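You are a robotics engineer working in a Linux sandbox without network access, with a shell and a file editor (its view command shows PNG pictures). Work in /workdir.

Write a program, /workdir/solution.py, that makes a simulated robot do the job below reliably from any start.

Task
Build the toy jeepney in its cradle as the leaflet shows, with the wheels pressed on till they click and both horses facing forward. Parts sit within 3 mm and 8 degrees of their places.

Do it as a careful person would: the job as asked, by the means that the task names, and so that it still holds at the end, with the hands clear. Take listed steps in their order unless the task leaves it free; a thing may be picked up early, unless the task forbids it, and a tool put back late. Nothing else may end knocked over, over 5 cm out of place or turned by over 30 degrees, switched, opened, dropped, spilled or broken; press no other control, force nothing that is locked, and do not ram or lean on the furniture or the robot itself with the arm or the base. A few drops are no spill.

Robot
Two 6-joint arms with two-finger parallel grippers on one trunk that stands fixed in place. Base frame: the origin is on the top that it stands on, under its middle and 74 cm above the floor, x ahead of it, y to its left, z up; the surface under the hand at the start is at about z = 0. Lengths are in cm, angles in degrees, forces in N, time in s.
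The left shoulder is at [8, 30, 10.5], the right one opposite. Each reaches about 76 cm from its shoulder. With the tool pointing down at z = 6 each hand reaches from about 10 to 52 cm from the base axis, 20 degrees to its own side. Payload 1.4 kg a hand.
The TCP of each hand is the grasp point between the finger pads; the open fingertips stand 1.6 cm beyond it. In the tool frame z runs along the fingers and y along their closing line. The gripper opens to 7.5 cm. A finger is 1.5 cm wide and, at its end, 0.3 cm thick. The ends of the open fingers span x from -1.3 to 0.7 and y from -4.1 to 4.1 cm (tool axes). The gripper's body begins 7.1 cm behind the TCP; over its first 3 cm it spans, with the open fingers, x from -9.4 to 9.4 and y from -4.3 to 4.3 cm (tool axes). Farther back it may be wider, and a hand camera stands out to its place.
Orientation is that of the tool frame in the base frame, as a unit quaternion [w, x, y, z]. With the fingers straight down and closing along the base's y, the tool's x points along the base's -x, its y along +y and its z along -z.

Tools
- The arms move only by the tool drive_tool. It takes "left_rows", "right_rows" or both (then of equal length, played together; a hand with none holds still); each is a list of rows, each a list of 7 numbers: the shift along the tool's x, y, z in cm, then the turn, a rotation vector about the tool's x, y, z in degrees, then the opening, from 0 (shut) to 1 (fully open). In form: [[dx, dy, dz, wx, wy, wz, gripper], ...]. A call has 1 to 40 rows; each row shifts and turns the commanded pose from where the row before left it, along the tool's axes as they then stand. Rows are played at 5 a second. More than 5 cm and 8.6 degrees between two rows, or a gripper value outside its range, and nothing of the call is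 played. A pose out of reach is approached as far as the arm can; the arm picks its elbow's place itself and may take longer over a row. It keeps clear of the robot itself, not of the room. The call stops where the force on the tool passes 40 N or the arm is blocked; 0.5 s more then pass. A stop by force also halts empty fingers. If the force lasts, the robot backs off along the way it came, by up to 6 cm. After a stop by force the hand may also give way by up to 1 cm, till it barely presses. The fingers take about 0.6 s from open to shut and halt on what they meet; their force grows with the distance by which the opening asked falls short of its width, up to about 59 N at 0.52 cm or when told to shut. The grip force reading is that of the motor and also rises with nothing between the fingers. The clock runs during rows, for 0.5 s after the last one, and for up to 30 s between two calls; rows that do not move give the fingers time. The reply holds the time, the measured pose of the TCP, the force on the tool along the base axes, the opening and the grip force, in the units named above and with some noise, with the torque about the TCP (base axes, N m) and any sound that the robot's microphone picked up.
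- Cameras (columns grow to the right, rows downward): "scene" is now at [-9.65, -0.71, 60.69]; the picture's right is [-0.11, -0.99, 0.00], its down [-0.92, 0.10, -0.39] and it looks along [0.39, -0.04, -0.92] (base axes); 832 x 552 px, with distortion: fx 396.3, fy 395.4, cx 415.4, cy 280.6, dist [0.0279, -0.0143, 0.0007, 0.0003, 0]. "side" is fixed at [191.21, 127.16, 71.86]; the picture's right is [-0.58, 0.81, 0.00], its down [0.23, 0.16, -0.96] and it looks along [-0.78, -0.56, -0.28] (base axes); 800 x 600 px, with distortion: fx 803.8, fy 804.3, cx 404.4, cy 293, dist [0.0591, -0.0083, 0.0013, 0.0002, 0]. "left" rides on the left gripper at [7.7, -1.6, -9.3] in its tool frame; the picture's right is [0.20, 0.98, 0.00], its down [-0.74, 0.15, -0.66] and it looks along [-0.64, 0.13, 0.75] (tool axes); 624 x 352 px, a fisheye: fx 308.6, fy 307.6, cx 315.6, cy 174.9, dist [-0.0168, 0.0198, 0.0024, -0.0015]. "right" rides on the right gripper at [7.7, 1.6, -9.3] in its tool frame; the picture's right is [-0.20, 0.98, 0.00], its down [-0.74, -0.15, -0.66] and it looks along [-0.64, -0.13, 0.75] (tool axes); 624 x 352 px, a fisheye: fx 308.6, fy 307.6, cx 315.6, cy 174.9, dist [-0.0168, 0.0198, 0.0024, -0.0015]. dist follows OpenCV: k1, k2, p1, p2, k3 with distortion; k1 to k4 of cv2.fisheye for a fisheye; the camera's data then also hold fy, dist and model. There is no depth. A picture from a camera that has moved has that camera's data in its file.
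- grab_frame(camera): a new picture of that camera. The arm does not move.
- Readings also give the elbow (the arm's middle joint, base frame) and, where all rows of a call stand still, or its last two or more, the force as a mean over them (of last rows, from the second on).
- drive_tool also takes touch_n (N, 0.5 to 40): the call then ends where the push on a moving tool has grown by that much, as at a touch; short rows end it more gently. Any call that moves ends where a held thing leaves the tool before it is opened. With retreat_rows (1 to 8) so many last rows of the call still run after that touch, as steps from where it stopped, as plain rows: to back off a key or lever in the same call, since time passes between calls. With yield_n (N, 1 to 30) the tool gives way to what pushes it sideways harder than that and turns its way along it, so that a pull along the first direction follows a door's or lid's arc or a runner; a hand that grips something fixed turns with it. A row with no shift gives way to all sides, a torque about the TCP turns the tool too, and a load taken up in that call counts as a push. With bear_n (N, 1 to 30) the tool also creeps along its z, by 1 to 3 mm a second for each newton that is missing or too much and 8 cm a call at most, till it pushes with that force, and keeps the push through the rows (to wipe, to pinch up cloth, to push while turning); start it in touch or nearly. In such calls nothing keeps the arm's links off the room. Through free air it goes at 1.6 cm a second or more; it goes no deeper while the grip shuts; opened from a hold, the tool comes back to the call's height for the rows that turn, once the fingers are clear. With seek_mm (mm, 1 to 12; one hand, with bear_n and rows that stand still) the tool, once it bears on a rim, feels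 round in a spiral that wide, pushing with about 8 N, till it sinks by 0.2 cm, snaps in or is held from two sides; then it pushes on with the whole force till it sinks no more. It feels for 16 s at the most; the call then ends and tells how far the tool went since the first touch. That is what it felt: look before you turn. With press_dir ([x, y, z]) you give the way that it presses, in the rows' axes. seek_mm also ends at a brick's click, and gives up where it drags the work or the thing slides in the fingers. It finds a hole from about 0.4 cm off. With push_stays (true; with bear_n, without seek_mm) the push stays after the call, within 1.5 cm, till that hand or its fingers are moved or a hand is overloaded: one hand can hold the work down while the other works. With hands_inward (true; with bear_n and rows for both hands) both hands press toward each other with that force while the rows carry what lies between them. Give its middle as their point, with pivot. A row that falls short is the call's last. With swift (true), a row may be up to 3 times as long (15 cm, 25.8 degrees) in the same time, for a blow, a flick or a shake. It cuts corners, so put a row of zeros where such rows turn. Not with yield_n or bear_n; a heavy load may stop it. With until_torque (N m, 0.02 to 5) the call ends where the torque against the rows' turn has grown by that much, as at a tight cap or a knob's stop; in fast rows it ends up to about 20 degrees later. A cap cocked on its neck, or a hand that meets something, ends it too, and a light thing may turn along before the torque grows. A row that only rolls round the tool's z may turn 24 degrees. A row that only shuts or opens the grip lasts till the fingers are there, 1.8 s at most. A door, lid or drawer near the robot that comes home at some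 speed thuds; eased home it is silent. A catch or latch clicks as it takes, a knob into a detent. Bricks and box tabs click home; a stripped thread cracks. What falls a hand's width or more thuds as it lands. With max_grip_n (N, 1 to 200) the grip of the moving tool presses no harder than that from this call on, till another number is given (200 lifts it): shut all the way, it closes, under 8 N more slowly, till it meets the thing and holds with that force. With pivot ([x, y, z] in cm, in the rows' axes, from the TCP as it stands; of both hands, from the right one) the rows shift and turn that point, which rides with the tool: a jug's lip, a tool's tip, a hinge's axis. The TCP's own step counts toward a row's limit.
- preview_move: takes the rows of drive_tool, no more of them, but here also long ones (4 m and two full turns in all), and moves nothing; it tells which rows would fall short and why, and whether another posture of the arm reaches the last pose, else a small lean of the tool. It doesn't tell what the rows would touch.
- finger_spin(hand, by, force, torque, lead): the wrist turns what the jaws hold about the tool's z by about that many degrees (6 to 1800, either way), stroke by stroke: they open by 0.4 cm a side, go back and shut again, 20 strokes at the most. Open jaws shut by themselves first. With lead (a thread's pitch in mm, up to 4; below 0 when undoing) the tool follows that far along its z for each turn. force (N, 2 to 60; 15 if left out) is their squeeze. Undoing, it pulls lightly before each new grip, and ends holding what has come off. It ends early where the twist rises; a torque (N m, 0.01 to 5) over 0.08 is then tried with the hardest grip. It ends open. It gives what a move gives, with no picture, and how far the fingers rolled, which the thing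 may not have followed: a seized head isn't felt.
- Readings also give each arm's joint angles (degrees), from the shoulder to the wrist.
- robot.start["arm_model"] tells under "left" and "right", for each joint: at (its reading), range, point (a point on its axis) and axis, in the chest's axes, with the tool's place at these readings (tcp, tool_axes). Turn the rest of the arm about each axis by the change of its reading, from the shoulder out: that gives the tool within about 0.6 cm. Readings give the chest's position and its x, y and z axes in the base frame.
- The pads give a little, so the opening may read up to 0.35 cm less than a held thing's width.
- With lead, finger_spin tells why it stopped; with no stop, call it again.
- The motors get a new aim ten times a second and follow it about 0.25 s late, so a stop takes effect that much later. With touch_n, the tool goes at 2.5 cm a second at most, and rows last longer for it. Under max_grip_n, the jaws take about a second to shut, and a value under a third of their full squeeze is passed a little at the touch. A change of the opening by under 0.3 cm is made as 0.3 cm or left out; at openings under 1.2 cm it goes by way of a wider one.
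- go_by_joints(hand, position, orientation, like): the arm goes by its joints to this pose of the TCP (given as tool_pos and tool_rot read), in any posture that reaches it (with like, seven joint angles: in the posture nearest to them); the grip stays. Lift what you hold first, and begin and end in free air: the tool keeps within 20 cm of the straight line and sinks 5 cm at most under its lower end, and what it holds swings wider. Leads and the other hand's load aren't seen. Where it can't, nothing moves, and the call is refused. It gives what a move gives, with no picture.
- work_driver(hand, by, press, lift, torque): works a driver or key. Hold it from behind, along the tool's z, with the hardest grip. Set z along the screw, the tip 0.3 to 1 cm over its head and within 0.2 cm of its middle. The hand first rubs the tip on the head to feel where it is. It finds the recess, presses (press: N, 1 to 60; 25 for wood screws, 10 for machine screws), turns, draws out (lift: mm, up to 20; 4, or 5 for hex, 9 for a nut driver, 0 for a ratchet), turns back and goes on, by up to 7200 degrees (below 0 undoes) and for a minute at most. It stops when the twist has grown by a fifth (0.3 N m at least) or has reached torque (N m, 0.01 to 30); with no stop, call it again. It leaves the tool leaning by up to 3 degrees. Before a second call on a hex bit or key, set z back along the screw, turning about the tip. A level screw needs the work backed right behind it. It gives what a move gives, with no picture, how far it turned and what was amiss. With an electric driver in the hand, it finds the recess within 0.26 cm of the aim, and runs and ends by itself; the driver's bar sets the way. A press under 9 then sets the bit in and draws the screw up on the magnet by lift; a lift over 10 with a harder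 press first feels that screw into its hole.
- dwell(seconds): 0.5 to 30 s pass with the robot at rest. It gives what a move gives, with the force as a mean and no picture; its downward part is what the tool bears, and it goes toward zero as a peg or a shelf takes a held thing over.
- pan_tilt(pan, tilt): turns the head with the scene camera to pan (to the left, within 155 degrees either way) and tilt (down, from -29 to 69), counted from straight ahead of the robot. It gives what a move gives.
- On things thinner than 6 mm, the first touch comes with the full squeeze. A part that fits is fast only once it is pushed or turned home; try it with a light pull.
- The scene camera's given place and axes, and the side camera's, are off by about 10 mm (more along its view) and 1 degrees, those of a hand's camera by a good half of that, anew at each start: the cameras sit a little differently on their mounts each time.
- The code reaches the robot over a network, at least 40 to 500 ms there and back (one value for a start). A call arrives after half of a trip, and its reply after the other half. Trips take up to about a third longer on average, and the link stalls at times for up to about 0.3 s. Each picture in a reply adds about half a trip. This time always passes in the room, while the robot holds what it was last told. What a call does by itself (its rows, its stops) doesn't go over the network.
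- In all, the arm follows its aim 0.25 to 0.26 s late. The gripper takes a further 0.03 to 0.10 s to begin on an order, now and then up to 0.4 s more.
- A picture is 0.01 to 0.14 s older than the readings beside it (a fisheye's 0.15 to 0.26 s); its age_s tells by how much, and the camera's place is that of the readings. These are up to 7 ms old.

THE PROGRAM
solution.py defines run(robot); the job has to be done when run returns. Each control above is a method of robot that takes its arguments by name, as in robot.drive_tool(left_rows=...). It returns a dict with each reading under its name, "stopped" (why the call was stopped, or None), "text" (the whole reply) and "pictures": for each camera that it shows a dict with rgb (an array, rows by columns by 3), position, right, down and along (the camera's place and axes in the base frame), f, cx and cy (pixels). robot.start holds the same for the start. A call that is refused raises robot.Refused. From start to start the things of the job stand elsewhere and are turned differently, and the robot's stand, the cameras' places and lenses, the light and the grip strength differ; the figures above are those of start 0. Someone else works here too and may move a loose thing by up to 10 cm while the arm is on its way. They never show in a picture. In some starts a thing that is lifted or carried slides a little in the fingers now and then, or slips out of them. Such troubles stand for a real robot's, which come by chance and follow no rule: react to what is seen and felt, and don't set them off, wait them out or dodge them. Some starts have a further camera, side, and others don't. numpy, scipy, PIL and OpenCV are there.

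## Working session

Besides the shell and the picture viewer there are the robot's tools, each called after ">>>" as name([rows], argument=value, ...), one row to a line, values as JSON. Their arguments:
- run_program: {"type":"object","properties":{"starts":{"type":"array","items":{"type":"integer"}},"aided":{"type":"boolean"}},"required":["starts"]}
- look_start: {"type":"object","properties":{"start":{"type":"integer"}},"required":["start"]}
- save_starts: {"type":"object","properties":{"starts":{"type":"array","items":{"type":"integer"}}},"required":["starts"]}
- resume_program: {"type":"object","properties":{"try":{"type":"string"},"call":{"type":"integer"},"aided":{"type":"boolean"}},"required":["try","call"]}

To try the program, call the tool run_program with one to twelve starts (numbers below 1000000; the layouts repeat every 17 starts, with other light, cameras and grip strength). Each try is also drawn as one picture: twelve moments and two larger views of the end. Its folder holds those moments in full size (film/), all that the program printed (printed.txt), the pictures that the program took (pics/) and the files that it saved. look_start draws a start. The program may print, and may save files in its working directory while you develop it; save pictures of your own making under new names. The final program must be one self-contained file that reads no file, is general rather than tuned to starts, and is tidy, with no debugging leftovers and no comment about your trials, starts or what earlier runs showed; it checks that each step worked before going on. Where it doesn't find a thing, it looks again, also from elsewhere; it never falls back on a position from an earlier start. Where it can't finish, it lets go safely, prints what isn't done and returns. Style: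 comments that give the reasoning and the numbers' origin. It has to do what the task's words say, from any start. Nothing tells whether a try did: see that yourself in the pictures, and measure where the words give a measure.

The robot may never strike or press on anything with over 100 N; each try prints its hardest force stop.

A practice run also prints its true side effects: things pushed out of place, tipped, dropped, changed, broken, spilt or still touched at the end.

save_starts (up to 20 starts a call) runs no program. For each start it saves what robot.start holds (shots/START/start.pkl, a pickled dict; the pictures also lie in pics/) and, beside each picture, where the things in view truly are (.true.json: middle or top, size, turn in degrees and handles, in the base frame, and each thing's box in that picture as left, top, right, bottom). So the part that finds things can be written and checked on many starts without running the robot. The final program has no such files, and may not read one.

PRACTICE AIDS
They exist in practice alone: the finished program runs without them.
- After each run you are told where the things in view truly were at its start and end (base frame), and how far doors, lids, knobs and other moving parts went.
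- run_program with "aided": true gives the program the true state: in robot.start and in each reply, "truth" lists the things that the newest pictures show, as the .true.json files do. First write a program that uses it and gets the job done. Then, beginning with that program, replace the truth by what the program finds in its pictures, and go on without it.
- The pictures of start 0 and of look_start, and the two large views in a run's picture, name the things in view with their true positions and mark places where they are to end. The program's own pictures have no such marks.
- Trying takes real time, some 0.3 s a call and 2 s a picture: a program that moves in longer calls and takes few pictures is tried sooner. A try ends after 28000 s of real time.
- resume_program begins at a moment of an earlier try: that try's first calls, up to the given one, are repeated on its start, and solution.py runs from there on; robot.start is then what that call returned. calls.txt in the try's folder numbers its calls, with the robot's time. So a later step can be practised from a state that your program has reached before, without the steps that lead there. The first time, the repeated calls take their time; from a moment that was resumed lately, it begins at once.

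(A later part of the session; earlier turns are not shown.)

```bash
cd /workdir && ls && wc -l src/*.py && ls -d */ | head -50 && cat ev.sh seg.sh lk.sh
```

```text
__pycache__
build.py
cal1.pkl
cal1.py
cal2.py
cal3.pkl
cal3.py
crop.py
dev.py
devrun.py
ds.py
ds011.pkl
ds012.pkl
dumps.py
e1.py
e2.py
e3.py
e4.py
ed.py
endpose.py
ev.sh
fake.py
far.py
fev.sh
fr.pkl
fr2.pkl
gen1.py
gen2.py
hops.py
ins.py
kerr.py
kin.py
lay.py
leaf.py
lk.sh
load.py
mj.py
mkds.py
mksv.py
mont.py
o1.txt
o2.txt
ons.sh
ov.py
par.pkl
path1.pkl
path2.pkl
pecks.py
pics
plot.py
pm.py
posts.pkl
rec.py
rect.py
replay.py
runs
seg.sh
shots
sol_main.py
solution.py
src
src_011
src_012
src_013
src_014
src_015
src_016
start0
sv
t1.py
t10.py
t11.py
t12.py
t13.py
t14.py
t15.py
t16.py
t2.py
t20.py
t21.py
t22.py
t23.py
t24.py
t25.py
t26.py
t27.py
t3.py
t30.py
t31.py
t32.py
t33.py
t34.py
t35.py
t36.py
t37.py
t38.py
t39.py
t4.py
t40.py
t41.py
t42.py
t43.py
t44.py
t45.py
t46.py
t47.py
t48.py
t49.py
t5.py
t50.py
t51.py
t52.py
t53.py
t54.py
t55.py
t56.py
t57.py
t58.py
t59.py
t6.py
t60.py
t61.py
t62.py
t63.py
t64.py
t65.py
t66.py
t67.py
t68.py
t69.py
t7.py
t70.py
t71.py
t72.py
t73.py
t74.py
t75.py
t76.py
t77.py
t78.py
t79.py
t8.py
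t80.py
t81.py
t82.py
t83.py
t9.py
texts.py
tr.py
v
vis0.py
wb.pkl
wheels.pkl
zm.py
   178 src/a_geom.py
   140 src/b_kit.py
   296 src/c_vision.py
    75 src/d_arm.py
   184 src/e_belief.py
   210 src/f_world.py
   153 src/g_plan.py
   172 src/h_arm.py
   125 src/i_grips.py
   264 src/j_planner.py
   238 src/k_scout.py
   134 src/m_seat.py
   433 src/n_builder.py
  2602 total
__pycache__/
pics/
runs/
shots/
src/
src_011/
src_012/
src_013/
src_014/
src_015/
src_016/
start0/
sv/
v/
grep -E "MOVE|SETBACK|CHECKP|   drag|NOWAY|stopped in|END|Error|WRONG|m    board |   early" $(ls -d runs/*$1)/log.txt | sed -E 's/ +/ /g; s/grip (-?[0-9.]+ ){3}\|/g/; s/CHECKPOINT/CK/; s/ call.*//; s/ [0-9.]+ [0-9.]+m / /; s/ g [-0-9. ]*skew/ sk/; s/ sk -?0 -?0 -?0//; s/MOVE //; s/SETBACK/!/; s/ cost//; s/ left / L /; s/ right / R /; s/ to / >/' | awk '/^CK/{printf "[%s]",$2; next}{printf "%s;", substr($0,1,90)}END{print ""}'
# seg.sh RUN from to : condensed log
awk -v a=$2 -v b=$3 '$1+0>=a && $1+0<=b' $(ls -d runs/*$1)/log.txt | grep -v -E "   fit|corners" | sed -E 's/ +/ /g; s/ [0-9.]+ [0-9.]+m / /; s/in hand.*//; s/stops so far.*//; s/ w [0-9.]+//; s/look (.*)\|\|/look/' | cut -c1-${4:-130}
# lk.sh RUN from to [width]: looks, LEFT, corners only
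awk -v a=$2 -v b=$3 '$1+0>=a && $1+0<=b' $(ls -d runs/*$1)/log.txt | grep -E "look|LEFT|corners|WRONG|MOVE|SETB" | sed -E 's/ +/ /g; s/ [0-9.]+ [0-9.]+m / /; s/hand [0-9./]+, //; s/(left|right) board/brd/g; s/(wheel|bench|brd) [0-9./]+,? ?//g; s/windscreen/ws/g; s/chassis/ch/g' | cut -c1-${4:-210}
```

```bash
cd /workdir && cat src/n_builder.py
```

```text
# ----------------------------------------------------------------------------------------------
# The work.
# ----------------------------------------------------------------------------------------------
JUST_GRIPPED = spread((0.06, 0.03, 0.05), (0.7, 1.5, 0.7))
CARRIED = spread((0.05, 0.005, 0.04), (0.1, 1, 0.1))
TOUCHED = spread((0.06, 0.06, 0), (0, 0, 0.4))      # the play of the chassis in its cradle
PECKS = 15          # a part mostly goes in at the first or second
JEEPNEY_BODY = Shape([box(-5.7, 12.3, -4.3, 4.3, 4, 12.1, ANY), box(-4.2, 8.6, -2.6, 2.6, 12, 14, ANY)])
WALLS = ("windscreen", "panel")     # what the roof lies on
BOARD_SLIDE = 3.5   # cm; well within the 5 cm that count as out of place
EASY_REACH = 62     # cm from an arm's foot; a grip reaches 68 cm at most, and then only at a slant


def foot_of(part):
    """Half the length and width of a part's underside."""
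    return np.abs(part.shape.solids[0][0][:, :2]).max(0)


def as_left(part):
    """The doubt about a part that has been let go of: it may lean, or rest on a rim with one end."""
    return spread((0.15, 0.15, 0.22), (*np.minimum(0.25 / foot_of(part)[::-1] / DEG, 3.5), 1.5))


class Builder(Scout):
    def __init__(self, robot):
        super().__init__(robot)
        self.seats, self.built = dict(self.steps()), set()
        self.failed, self.dragged, self.drawn, self.nudged = [], collections.defaultdict(list), False, False

    # ---- Taking a part ----

    def sight(self, arm, part):
        """Makes sure that the part, and the board that it may be in, are where they were."""
        before, found = part.pose, self.look(arm, part)
        for thing in part.chain:
            if found[thing] is False and thing is not self.chassis:
                thing.lost = True
                raise Setback(f"the {thing.kind} is not where it was")
        if np.linalg.norm(untwist(inv(before) @ part.pose) / spread(2.5, 25)) > 1:
            raise Setback(f"the {part.kind} has been moved")

    def approach(self, arm, part, aim, opening):
        """Goes to the pose aim(), which follows the part. A part that may have been moved or is
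        known only roughly is first looked at from higher up."""
        doubt = np.trace(self.world.belief.doubt(self.world.belief.between(arm.hand, part)[1])[:3, :3])
        if part.holder is None or doubt > 0.4 ** 2:
            for higher in (shift(5 * UP) @ aim(), shift(2 * UP) @ aim() @ shift(0, 0, -5)):
                q, room = arm.hand.posture(higher)
                if room > 0 and Space(self.world, arm.hand, max(opening, 4)).clearance(q)[0] > 1:
                    arm.travel(q, max(opening, 4))
                    self.sight(arm, part)
                    break
        q, room = arm.hand.posture(aim())
        if room < -1 * DEG:
            raise Setback("out of reach")
        arm.travel(q, opening)
        self.sight(arm, part)

    def grip(self, move):
        arm, part, opening = self.arms[move.hand], move.part, move.opening

        def aim(back=0):
            return part.pose @ move.grip @ move.skew @ shift(0, 0, -back)
        self.approach(arm, part, lambda: arm.stood_off(aim()), opening)
        arm.settle(arm.stood_off(aim()), 0.6)
        arm.glide(aim(STAND_OFF / 2))
        self.sight(arm, part)
        arm.settle(aim(STAND_OFF / 2), 0.3)
        if arm.glide(aim(), 0.7) or arm.miss(aim()) > 0.8:
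            arm.glide(arm.stood_off(aim()))
            raise Setback(f"something is in the way of the {part.kind}")
        arm.open_to(0)
        trace("gripped", self, arm, move)
        # The pads give a little. A horse that is taken lengthwise may be met at its tail or its rump.
        if abs(arm.width - move.width + 0.1) > (0.6 if part.kind == "horse" and move.width > 1 else 0.4):
            arm.let_go(opening)
            part.loosen(NUDGED[0])
            part.lost = not self.look(arm, part)[part]
            raise Setback(f"the fingers did not close on the {part.kind}")
        arm.held_width = arm.width
        askew = spread((0.15, 0, 0.15), (0, 4, 0)) * np.linalg.norm(rotvec(move.skew[:3, :3])) / (15 * DEG)
        part.gripped_by(arm.hand, move.grip, JUST_GRIPPED + askew)
        if np.linalg.norm(arm.force) > 9:
            arm.relax()

    def pick(self, move):
        arm, part, holder = self.arms[move.hand], move.part, move.part.holder
        self.grip(move)
        if part.kind == "windscreen" and holder is self.boards[1] and not self.drawn:
            self.drawn = self.draw_board(arm, holder)
        arm.glide(shift(LIFT) @ arm.hand.pose, 0.5)
        self.look(arm, part)

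    def draw_board(self, arm, board):
        """The horse at the far end of the left board may be within reach only of a skewed grip. If so,
        the board is slid nearer by the windscreen, which is gripped but still in its slot."""
        world, start, middle, horse = self.world, board.local, board.pose[:3, 3], self.stock[1][3]
        space, way = Space(world, arm.hand, arm.width, [arm.load, board]), unit((arm.hand.links.foot - middle) * (1, 1, 0))

        def slide(share, veer, yaw):
            return shift(middle + share * BOARD_SLIDE * rot(veer * DEG * UP) @ way) @ flat(0, 0, share * yaw * DEG) @ shift(-middle)

        def is_free(*how):
            path = np.array([slide(share, *how) for share in (0.4, 0.7, 1)])
            q, room = arm.hand.postures(np.array([*path, shift(LIFT) @ path[-1]]) @ arm.hand.pose)
            skin = np.vstack([apply(T @ start, board.shape.skin) for T in path])
            return room.min() > 2 * DEG and space.clearance(q).min() > 0.3 and gaps(skin, np.zeros(len(skin)), space.bodies).min() > 0.8

        def cost_of_horse(T):
            board.local = T @ start
            cost, board.local = Planner(world, horse, [arm.load]).take.min(), start
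            return min(cost, 20)
        as_it_is = cost_of_horse(np.eye(4)) if horse.known and horse.holder is board else 0
        options = [(cost_of_horse(slide(1, *how)), how) for how in itertools.product((0, -25, -50, 25), (0, -10, 10))
                   if as_it_is > 2.3 and is_free(*how)]
        trace("board", as_it_is, np.array([(cost, *how) for cost, how in sorted(options)[:3]]))
        if not options or min(options)[0] > as_it_is - 0.5:
            return False
        before = arm.hand.pose
        arm.glide(slide(1, *min(options)[1]) @ before, 0.4)
        moved_by = arm.hand.pose @ inv(before)
        board.local = flat(*apply(moved_by, middle)[:2], yaw_of(moved_by)) @ shift(-middle * (1, 1, 0)) @ start
        board.loosen(spread((0.35, 0.35, 0), (0, 0, 2.5)))      # the slot has play
        return True

    def drag(self, part):
        """Draws a far part nearer, pressing on its edge with about 5 N, or first clears the way for
        that. False if there is no call for it, or no means."""
        place, skin = part.pose[:3, 3], apply(part.pose, part.shape.skin)
        hand = min(self.arms, key=lambda hand: np.linalg.norm(hand.links.foot - place))
        if part.holder is not None or np.linalg.norm(hand.links.foot - place) < EASY_REACH or len(self.dragged[part]) > 5:
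            return False
        gain, touch, pull = plan_drag(self.world, hand, part, self.dragged[part])
        way = unit(hand.links.foot - place)
        blockers = [thing for cm in range(2, 8) for thing in self.waiting(part)
                    if gaps(skin + cm * way, np.zeros(len(skin)), [(thing.shape, thing.pose)]).min() < 0.8]
        if gain < 3.5 and blockers and (self.clear_away(blockers[0], [place, place + 6 * way]) or self.drag(blockers[0])):
            return True
        if not gain:
            return False
        arm = self.use(hand)
        self.dragged[part].append(touch[:3, 3])
        trace("drag", gain, (part.pose @ touch)[:3, 3], pull, untwist(touch))
        self.approach(arm, part, lambda: shift(2.5 * UP + 1.5 * unit(pull)) @ part.pose @ touch, 0)
        arm.glide(shift(0.8 * UP) @ part.pose @ touch)
        self.sight(arm, part)
        arm.settle(shift(0.6 * UP) @ part.pose @ touch, 0.2)
        down = arm.line_to(part.pose @ touch, 0.4)
        along = arm.line_to(shift(pull) @ part.pose @ touch, 0.6, down[-1])
        up = arm.line_to(shift(pull + 3 * UP) @ part.pose @ touch, 1.0, along[-1])
        arm.play(down + [arm.leading(T, -5 * UP) for T in down[-1:] * 3 + along] + up)
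        part.local, part.lost = shift(pull) @ part.local, True
        return True

    # ---- Setting it down ----

    def turned_to_suit(self, arm, seat):
        """The seat, with the held part turned the way that suits the hand best; None if none does."""
        part = arm.load
        turns = same_looking_turns(part.kind)
        cost = pose_costs(Space(self.world, arm.hand, OPEN, [part], other_parked=True),
                          seat_pose(seat) @ turns @ inv(part.local), arm.width + SPARE_TO_LEAVE, way_out_of(seat), 1)
        return seat._replace(local=seat.local @ turns[cost.argmin()]) if np.isfinite(cost.min()) else None

    def place(self, arm, seat):
        """Brings the held part into the seat, looking and feeling; it is still held at the end."""
        part, seating = arm.load, Seating(arm, seat)
        watch = [part] + [seat.holder] * (seat.holder is not None)
        q, room = arm.hand.postures(np.array([shift(up * UP) @ seating.aim(gap)
                                              for gap, up in ((seating.above + 0.7, 0.8), (1.5, 3), (1.5, 0))]))
        arm.travel(q[np.argmax(np.minimum(Space(self.world, arm.hand, arm.width).clearance(q), 0.4) - (room < 0))])
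        part.loosen(CARRIED)
        self.look(arm, *watch)
        arm.glide(seating.aim(seating.above), 0.6)
        if seat.holder is None:
            seating.lower(-0.8)     # till it meets the table, whose height is known less well than a seat's
            return
        for _ in range(PECKS // 3):
            self.look(arm, *watch)
            seating.hover()
            if any(seating.peck() for _ in range(3)):
                return
            arm.play(seating.lifted())
            part.loosen(CARRIED)
            seat.holder.loosen(TOUCHED)
        raise Misfit(f"the {part.kind} does not go into its place")

    def release(self, arm, seat):
        """Lets go, draws back, and tells whether the part sits in its seat."""
        part, clicked = arm.load, abs(way_out_of(seat) @ UP) < 0.5
        if seat.holder is None:
            part.hand_to(None, spread((0.1, 0.1, 0.15), 2))
        else:
            part.put(seat.holder, seat.local, IN_SLOT if clicked else as_left(part))
            seat.holder.loosen(TOUCHED)
        arm.let_go(arm.width + SPARE_TO_LEAVE + 0.1)
        if clicked:
            self.look(arm)
            return True
        return self.sits(part, seat, arm.shoot())

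    def sits(self, part, seat, shot):
        """Whether the part stands in its seat. If this picture leaves a doubt, more are taken, of its
        broad side. The roof's place along the body shows only from there."""
        eyes, seen = [], False
        for k in range(3):
            seen |= bool(self.study(shot, part)[part])
            trace("left", self, part, seat)
            if seen and (seat.holder is None or ((k or part is not self.roof) and self.gauge(part, seat, 1.5 * (k < 2)))):
                return True
            if k < 2:
                eyes.append(shot.hand.camera.pose[:3, 3])
                shot = self.view(apply(part.pose, part.shape.centre), [part], eyes, part.pose[:3, foot_of(part).argmin()])
        part.lost = not seen
        return False

    def gauge(self, part, seat, sigmas):
        """Whether the part is upright with all its foot down, by so many sigmas; a corner on a rim
        would be 0.74 cm up. Slots keep most parts within the tolerance. Nothing does so for the roof,
        and it carries the sign, so it has to be laid nearer."""
        T, rows = self.world.belief.between(seat.holder, part)
        home = max(seat.local @ same_looking_turns(part.kind), key=lambda X: np.sum(X[:3, :3] * T[:3, :3]))
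        step, aside = untwist(inv(home) @ T), (apply(inv(home) @ T, part.shape.centre) - part.shape.centre)[:2]
        corners = [(*foot_of(part) * signs, 0) for signs in itertools.product(SIDES, SIDES)]
        gauges = np.vstack([np.c_[np.tile(UP, (4, 1)), np.cross(corners, UP)] / 0.37, np.eye(6)[3:] / (7 * DEG)])
        doubt = np.sqrt(self.world.belief.doubt(gauges @ rows).diagonal())
        off_place = np.linalg.norm(aside) / 0.21 if part is self.roof and part not in self.built else np.abs(aside).max() / 0.27
        trace("corners", gauges @ step, "|", doubt, "|", aside)
        if max(off_place, *np.abs(gauges @ step) + sigmas * doubt) > 1:
            return False
        part.put(seat.holder, home @ flat(step[0], step[1], step[5]), IN_SLOT)
        return True

    # ---- The steps ----

    def carry_out(self, move):
        """Makes a move; gives the seat in which the part then sits."""
        trace("move", self, move)
        arm, part, seat = self.use(move.hand), move.part, move.seat
        self.failed.append(move)        # until it has worked
        roof_again = part is self.roof and part.holder is seat.holder is self.chassis
        # The panels lean freely, so the roof can slip aside with them. They would fall over if it
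        # were lifted off; so the first try is to draw it back as it lies.
        self.nudged = roof_again and not self.nudged and \
            np.abs(untwist(inv(seat.local) @ part.local)[2:] / spread(0.2, (3, 1.2, 5))[2:]).max() < 1
        if self.nudged:
            self.grip(move)
            self.look(arm, part, seat.holder)
            seating = Seating(arm, seat)
            seating.centre(seating.aim(seating.short + 0.05))
        else:
            if arm.load is not part:
                self.pick(move)
            if roof_again:
                self.failed.pop()
                raise Misfit("the roof does not lie right on the walls")
            seat = self.turned_to_suit(arm, seat)
            if seat is None:
                raise Setback(f"the {part.kind} sits in the fingers otherwise than planned")
            self.place(arm, seat)
        if not self.release(arm, seat):
            raise Setback(f"the {part.kind} does not sit right")
        self.failed.pop()
        return move.seat

    def waiting(self, besides):
        """The parts that are not yet built in."""
        return [thing for thing in self.world.things if thing.known and thing.kind in FACES and thing is not besides
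                and thing.holder in (None, *self.boards.values())]

    def clear_away(self, part, places):
        """Makes a move that takes the part away from these places, or else gives False."""
        move = Planner(self.world, part, keep_off=places, failed=self.failed).to_stop()
        if np.isfinite(move.cost):
            self.carry_out(move)
        return np.isfinite(move.cost)

    def fetch_early(self, part):
        """The jeepney's body will be in the way of a hand that reaches low over it. A part that
        would then be hard to take is moved now to where it won't be."""
        for _ in range(3):
            with contextlib.suppress(Setback):
                self.take_stock(part.chain)
                now = Planner(self.world, part, failed=self.failed)
                with self.world.fence([(JEEPNEY_BODY, self.chassis.pose)]):
                    later = Planner(self.world, part)
                    trace("early", part.kind, now.take.min(), later.take.min())
                    if later.take.min() < max(2.3, now.take.min() + 1):
                        return
                    later.take, later.skew, later.opening = now.take, now.skew, now.opening
                    move = later.to_stop()
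                if np.isfinite(move.cost):
                    self.carry_out(move)
                return

    def in_the_way(self, part, seat):
        """The waiting part, nearest first, without which this one could be taken and set in place."""
        places = np.array([part.pose[:3, 3], seat_pose(seat)[:3, 3]])

        def distance(thing):
            return cKDTree(apply(thing.pose, thing.shape.skin)).query(places)[0].min()
        near = sorted((thing for thing in self.waiting(part) if distance(thing) < 16), key=distance)

        def possible(without):
            planner = Planner(self.world, part, without)
            return np.isfinite(planner.take.min() + planner.leaves(seat).min())
        if near and not possible(()) and possible(near):
            return next((thing for thing in near if possible([thing])), near[0])
        return None

    def take_stock(self, needed):
        for thing in self.world.things:
            if not thing.known and all(link.known for link in thing.chain[:-1]):
                if thing in needed or thing not in self.missing:
                    self.search(thing)
                if thing in needed and not thing.known:
                    raise Impasse(f"the {thing.kind} was not found")

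    def advance(self, part, seat):
        """Does the next thing that brings the part nearer to its seat. True once it sits there."""
        held, places = self.left.load or self.right.load, [seat_pose(seat)[:3, 3], part.pose[:3, 3]]
        covers = [thing for thing in (self.sign, self.roof) if part.kind in WALLS and self.chassis in thing.chain[:-1]]
        if held in (None, part) and not covers:
            planner = Planner(self.world, part, failed=self.failed)
            if planner.take.min() > 6 and self.drag(part):
                return False
            move = planner.next_move(seat)
            if np.isfinite(move.cost):
                return self.carry_out(move).local is seat.local
        other = held or next(iter(covers), None) or self.in_the_way(part, seat)
        self.built.discard(other)
        if not (other and (self.clear_away(other, places) or self.drag(other))):
            part.lost = held is None
            raise Impasse(f"there is no way to bring the {part.kind} to its place")
        return False

    def mount(self, part):
        """Gives up after many tries, or when no plan is found thrice, with a fresh look in between.
        The parts next to the seat are checked after a misfit, and whenever the roof is to cover them."""
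        seat, reason, impasses, in_doubt = self.seats[part], "it took too many moves", 0, part is self.roof
        for _ in range(20):
            try:
                if not (self.left.load or self.right.load):
                    self.take_stock(part.chain + seat.holder.chain)
                if in_doubt and part.holder is not self.chassis:
                    self.make_good(self.neighbours(part))
                    in_doubt = False
                elif self.advance(part, seat):
                    self.built.add(part)
                    return
            except Setback as setback:
                reason = str(setback)
                trace("SETBACK", reason)
                impasses += isinstance(setback, Impasse)
                if impasses == 3:
                    break
                in_doubt |= isinstance(setback, Misfit) or (part is self.roof and part.holder is self.chassis)
        raise Defeat(reason)

    def neighbours(self, part):
        """The parts built in next to this one's seat. Wheels can't shift once they have clicked."""
        skin = apply(seat_pose(self.seats[part]), part.shape.skin)
        return [other for other, seat in self.seats.items() if other in self.built and other.kind != "wheel"
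                and gaps(skin, np.zeros(len(skin)), [(other.shape, seat_pose(seat))]).min() < 0.7]

    def still_sits(self, part):
        seat = self.seats[part]
        if part in self.built and part.known:
            part.loosen(as_left(part))
            for _ in range(3):
                with contextlib.suppress(Setback):
                    return self.sits(part, seat, self.view(apply(part.pose, part.shape.centre), [part]))
        return False

    def make_good(self, parts):
        """Looks at these parts again, and sets right what later steps have disturbed, until all pass.
        The roof hides too much of the walls to judge them; but if it lies right, they stand right."""
        for _ in range(8):
            shown = [part for part in parts if part.kind not in WALLS or self.roof.holder is not self.chassis]
            for part in self.built.intersection(shown):     # lest they mislead as landmarks
                part.loosen(as_left(part))
            wrong = next((part for part in shown if not self.still_sits(part)), None)
            if wrong is None:
                return
            trace("WRONG", wrong.kind)
            self.built.discard(wrong)
            self.mount(wrong)
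        raise Defeat("the parts keep getting disturbed")

    def clear_hands(self):
        """Sets down what is still held, and parks the arms."""
        for arm, _ in itertools.product(self.arms.values(), range(3)):
            with contextlib.suppress(Setback):
                if arm.load:
                    self.clear_away(arm.load, [])
                if np.abs(arm.q - arm.hand.parking).max() > 0.1:
                    arm.travel(arm.hand.parking)

    def steps(self):
        """The leaflet's steps: each part with its seat."""
        def on(holder, x, y, z):
            return Seat(holder, shift(x, y, z), LIFT)
        chassis, stock = self.chassis, self.stock
        steps = [(stock[side][k], Seat(chassis, flat(x, side * 5.05, (1 - side) * np.pi / 2, AXLE_Z), np.array([0, side * 1.5, 0])))
                 for side in (1, -1) for k, x in enumerate(AXLES_X)]
        steps += [(bench, on(chassis, 5.7, side * 1.95, DECK)) for bench, side in zip(self.benches, SIDES)]
        steps += [(stock[1][4], on(chassis, -4.39, 0, DECK)), (self.bonnet, on(chassis, -8.76, 0, DECK))]
        steps += [(stock[side][2], on(chassis, 4.19, side * 3.55, DECK)) for side in SIDES]
        steps += [(self.roof, on(chassis, 3.3, 0, 10.41)), (self.sign, on(self.roof, -7.08, 0, 1.16))]
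        return steps + [(stock[side][3], on(self.bonnet, -1.79, side * 1.6, 3.31)) for side in SIDES]


def run(robot):
    builder = Builder(robot)
    parts = list(builder.seats)
    builder.survey()
    try:
        for part in parts:
            trace("step", builder, parts.index(part))
            if part is parts[8]:        # the first panel
                for small in parts[-3:]:
                    builder.fetch_early(small)
            builder.mount(part)
        # All but wheels and benches stand loosely where the hand has gone on working.
        trace("step", builder, 14)
        builder.make_good(parts[6:])
        print("The jeepney is built.")
    except Defeat as defeat:
        left = ", ".join(part.kind for part in parts if part not in builder.built)
        print(f"Stopped, as {defeat}. Not in place: {left or 'none, but the last check was not finished'}.")
    builder.clear_hands()
```

```bash
cd /workdir && bash ev.sh 016_start107 && bash seg.sh 016_start107 225 300 200
```

```text
[0] 80 wheel L 1.4 >chassis;[1] 102 wheel L 2.0 >chassis;[2] 123 wheel L 1.1 >chassis;[3] 142 wheel L 0.9 >chassis;[4] 163 bench L 0.6 >chassis;[5] 182 drag 8.06 68.49 44.14 2.94 -8.99 0.38 0.00 0.36 -0.74 2.95 0.08 2.68 -1.22; 193 bench L 5.0 sk 16 0 -3 >chassis;[6] 215 windscreen L 0.7 >chassis; 221 board 0.82 ;[7] 232 drag 6.29 75.87 55.43 4.89 -5.67 -6.99 0.00 -0.44 1.66 4.91 -0.36 -2.30 1.36; 245 drag 8.15 75.70 49.99 4.49 -8.58 -2.72 0.00 -4.32 -2.34 4.49 -0.78 -2.35 1.36; 257 bonnet L 8.4 >table; 266 l rows 13 lag 0.00 0.00 0.00 | 0.0 0.0 0.0 F 0 0 0 w 0.0 stopped in row 5 (left hand); 266 ! a part slipped out of the fingers; 302 ! the bonnet was not found; 339 ! the bonnet was not found; 376 ! the bonnet was not found;END real 3264.2724466323853 cpu 253.031317191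;
 225 look true -4.4 -0.3 10.5 yaw 0 err -0.02 -0.03 -0.08
 226 l rows 4 lag -0.14 -0.04 0.01 | -0.1 0.2 0.0 F 0 -1 2 
 227 look true -4.4 0.0 9.2 yaw 0 err 0.05 0.00 -0.06
 228 l rows 2 lag -0.12 -0.02 -0.04 | -0.0 0.2 0.3 F -4 1 -1 
 228 hover 0.02 0.04 1.02 | -0.0 0.0 0.3 
 229 l rows 7 lag -0.06 -0.04 -0.05 | -0.0 0.1 0.2 F 2 -1 2 
 229 peck -0.04 0.07 0.28 | -0.0 0.1 -0.1 aim 0.00 0.00 0.00 
 230 l rows 3 lag -0.08 0.00 0.00 | -0.0 0.1 -0.2 F 2 -1 3 
 230 seated 0.03 -0.03 -0.00 | -0.0 0.1 -0.3 
 230 seated 0.03 -0.03 -0.00 | -0.0 0.1 -0.3 
 231 l rows 8 lag -0.14 0.13 -0.19 | -0.1 -0.3 -0.4 F 1 -0 -2 
 232 look true -4.5 0.1 7.9 yaw 0 err 0.01 -0.09 -0.06
 232 LEFT windscreen -0.05 -0.06 -0.01 | -0.8 0.1 0.1
 232 drag 6.29 75.87 55.43 4.89 -5.67 -6.99 0.00 -0.44 1.66 4.91 -0.36 -2.30 1.36
 233 l rows 15 lag 0.15 0.01 0.16 | 0.1 0.4 -0.1 F -10 -4 0 
 234 look true -1.6 49.2 2.0 yaw 188 err 0.42 0.02 -0.01
 235 l rows 3 lag 0.09 0.27 0.13 | -0.4 0.1 -0.2 F -0 1 2 
 236 look true -1.6 49.2 2.0 yaw 188 err 0.43 0.03 -0.01
 237 l rows 4 lag -0.05 0.33 0.15 | -1.0 0.4 -0.2 F -10 -4 1 
 238 look true -1.6 49.2 2.0 yaw 188 err 0.43 0.03 -0.01
 239 l rows 2 lag -0.06 0.38 0.13 | -0.9 0.4 -0.1 F -9 -4 0 
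 240 l rows 25 lag 0.16 0.03 -0.09 | -0.4 0.3 0.2 F 6 2 -2 
 241 l rows 3 lag 0.13 -0.16 -0.09 | -0.1 -0.0 0.1 F -2 -1 -2 
 242 l rows 5 lag 0.00 0.11 0.11 | -0.7 0.0 0.1 F -8 -3 -3 
 243 look hand 0.84/0.5/896, left board 0.58/0.8/504 
 244 l rows 30 lag -0.04 0.13 0.03 | -0.1 -0.1 0.2 F 6 2 1 
 245 look true -1.3 40.9 2.0 yaw 189 err 0.48 -0.15 -0.01
 245 drag 8.15 75.70 49.99 4.49 -8.58 -2.72 0.00 -4.32 -2.34 4.49 -0.78 -2.35 1.36
 246 l rows 27 lag -0.00 0.02 0.25 | 0.2 0.1 -0.3 F -5 -3 0 
 247 look true -1.3 40.9 2.0 yaw 189 err 0.44 -0.12 -0.01
 248 l rows 3 lag -0.01 0.29 0.23 | -0.1 0.3 -0.1 F 1 0 2 
 249 look true -1.3 40.9 2.0 yaw 189 err 0.42 -0.12 -0.00
 250 l rows 4 lag 0.06 0.39 0.21 | -0.5 0.2 -0.3 F 1 -2 2 
 251 look true -1.3 40.9 2.0 yaw 189 err 0.42 -0.12 -0.00
 252 l rows 2 lag 0.04 0.15 0.12 | -0.4 0.1 -0.5 F -13 -6 1 
 253 l rows 2 lag -0.03 0.22 0.07 | -0.5 0.1 -0.4 F 3 1 0 
 254 l rows 25 lag 0.16 -0.13 -0.09 | -0.2 0.0 0.2 F -0 0 -3 
 255 l rows 3 lag 0.17 -0.13 -0.09 | 0.0 0.2 -0.0 F 2 1 -2 
 256 l rows 5 lag 0.09 -0.09 0.02 | -0.2 -0.2 -0.4 F -5 -1 -2 
 257 look hand 0.85/0.4/892, left board 0.78/1.0/557 
 257 MOVE bonnet left cost 8.4 grip 2.36 0.00 3.13 | -0.0 -150.0 -0.0 skew 0 0 0 to table
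 258 l rows 7 lag 0.06 0.12 0.20 | -0.6 0.1 -0.5 F -10 -7 -2 
 259 look true -5.4 33.4 2.0 yaw 189 err 0.37 -0.07 -0.01
 260 l rows 4 lag 0.20 -0.04 0.23 | -0.3 0.2 -0.2 F -3 -2 0 
 261 look true -5.4 33.4 2.0 yaw 189 err 0.39 -0.07 -0.01
 262 l rows 5 lag 0.09 0.05 0.19 | -0.3 -0.1 -0.5 F -7 -5 -0 
 263 l rows 2 lag 0.10 0.07 0.20 | -0.5 -0.2 -0.4 F 6 4 2 
 263 gripped 5.55 of 5.46 off 0.11 -0.09 0.04 | 0.2 0.4 0.2
 264 l rows 4 lag 0.14 -0.03 0.16 | -0.3 -0.1 -0.3 F -11 -6 -1 
 265 look true -5.4 33.4 3.4 yaw 188 err 0.40 -0.08 0.01
 266 l rows 13 lag 0.00 0.00 0.00 | 0.0 0.0 0.0 F 0 0 0 stopped in row 5 (left hand): the held thing left the tool; the commanded pose is now the measured one stopped in row 5 (left hand): the held th
 266 SETBACK a part slipped out of the fingers
 267 l rows 6 lag -0.03 -0.02 -0.08 | 0.2 -0.5 0.3 F 6 2 2 
 268 look hand 0.86/0.4/886, wheel 0.63/1.1/285, chassis 0.57/2.6/176, left board 0.77/2.0/504 
 269 l rows 14 lag 0.05 -0.02 -0.07 | 0.1 -0.1 0.4 F -6 -2 -3 
 270 look hand 0.81/0.3/899, left board 0.70/1.3/307 
 271 l rows 16 lag -0.02 0.08 -0.04 | -0.4 -0.0 0.4 F 4 0 1 
 272 look hand 0.73/0.5/864, chassis 0.49/1.2/479, wheel 0.72/0.4/111, left board 0.78/1.4/755 
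 273 l rows 6 lag 0.02 -0.12 0.11 | 0.2 -0.4 -0.4 F 2 2 0 
 274 look hand 0.80/0.4/844, chassis! 0.32/1.2/62 
 275 l rows 7 lag 0.13 -0.16 -0.01 | -0.1 -0.1 -0.4 F 4 0 2 
 276 look hand 0.79/0.4/868, chassis 0.67/1.3/489, windscreen 0.60/1.2/262, wheel 0.93/1.7/116, wheel 0.91/0.4/118, left board 0.73/1.5/486 
 277 l rows 9 lag -0.00 -0.08 0.16 | 0.2 -0.1 -0.4 F 3 3 2 
 278 look hand 0.85/0.4/880, chassis 0.70/0.7/376 
 279 l rows 17 lag 0.16 -0.11 0.08 | 0.1 0.3 -0.6 F -1 0 0 
 280 r rows 16 lag -0.06 -0.12 0.14 | -0.0 -0.4 -0.1 F -0 -1 2 
 281 look hand 0.75/0.5/881, chassis! 0.27/1.3/780, wheel 0.59/0.6/360, bench 0.84/0.3/252, right board 0.41/2.3/649 
 282 r rows 16 lag 0.09 -0.01 -0.17 | -0.1 0.2 0.6 F -0 0 -2 
 283 l rows 21 lag 0.02 -0.19 0.14 | 0.2 0.0 -0.4 F 0 -0 0 
 284 look hand 0.69/0.4/864, chassis 0.54/1.6/657, bench 0.76/1.4/382, bench 0.82/2.2/417, wheel! 0.34/0.7/97, wheel 0.92/1.0/97, windscreen! 0.05/0.6/26, right board 0.65/0.4/353 
 285 l rows 11 lag -0.01 -0.06 -0.10 | 0.3 -0.2 0.3 F -1 1 -2 
 286 look hand 0.72/0.4/873, chassis 0.57/1.8/1189, bench 0.69/0.6/497, bench 0.79/0.8/488, wheel 0.62/2.2/300, wheel 0.60/2.1/222, windscreen 0.71/1.5/238, wheel 0.95/1.3/115, wheel 0.89/1.1/45 
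 287 l rows 14 lag 0.00 -0.13 0.02 | 0.2 -0.2 0.4 F 2 3 0 
 288 look hand 0.87/0.4/896 
 289 l rows 16 lag -0.10 -0.32 0.15 | 0.4 -0.0 -0.4 F -5 3 -2 
 290 look hand 0.72/0.3/852, chassis 0.43/1.1/493, bench 0.70/2.4/183, wheel 0.46/0.5/165 
 291 l rows 16 lag -0.20 -0.06 -0.11 | 0.2 -0.6 0.2 F 4 -2 1 
 292 look hand 0.71/0.4/890, bench 0.65/2.6/510, chassis 0.58/2.4/394, bench 0.36/0.8/479, wheel 0.73/0.9/48, left board 0.68/1.2/57 
 293 l rows 15 lag 0.04 0.00 -0.05 | 0.1 -0.4 0.3 F -3 2 -3 
 294 look hand 0.72/0.4/881, chassis 0.58/0.4/527, bench 0.75/0.6/530, bench 0.82/0.9/464, wheel 0.53/2.8/247, wheel 1.07/1.4/100, left board 0.93/1.4/108 
 295 l rows 30 lag 0.14 -0.00 0.11 | -0.0 0.3 -0.3 F -1 4 3 
 296 r rows 20 lag -0.12 -0.26 0.08 | 0.2 -0.3 -0.2 F -1 -5 -2 
 297 look hand 0.75/0.4/881 
 298 r rows 27 lag -0.08 0.06 0.05 | -0.2 -0.0 -0.3 F -1 -0 2 
 299 look hand 0.65/0.3/625, chassis 0.67/0.3/125, right board 0.82/1.2/398 
 300 r rows 16 lag 0.17 -0.02 -0.08 | -0.3 -0.0 -0.3 F -0 1 -4 
```

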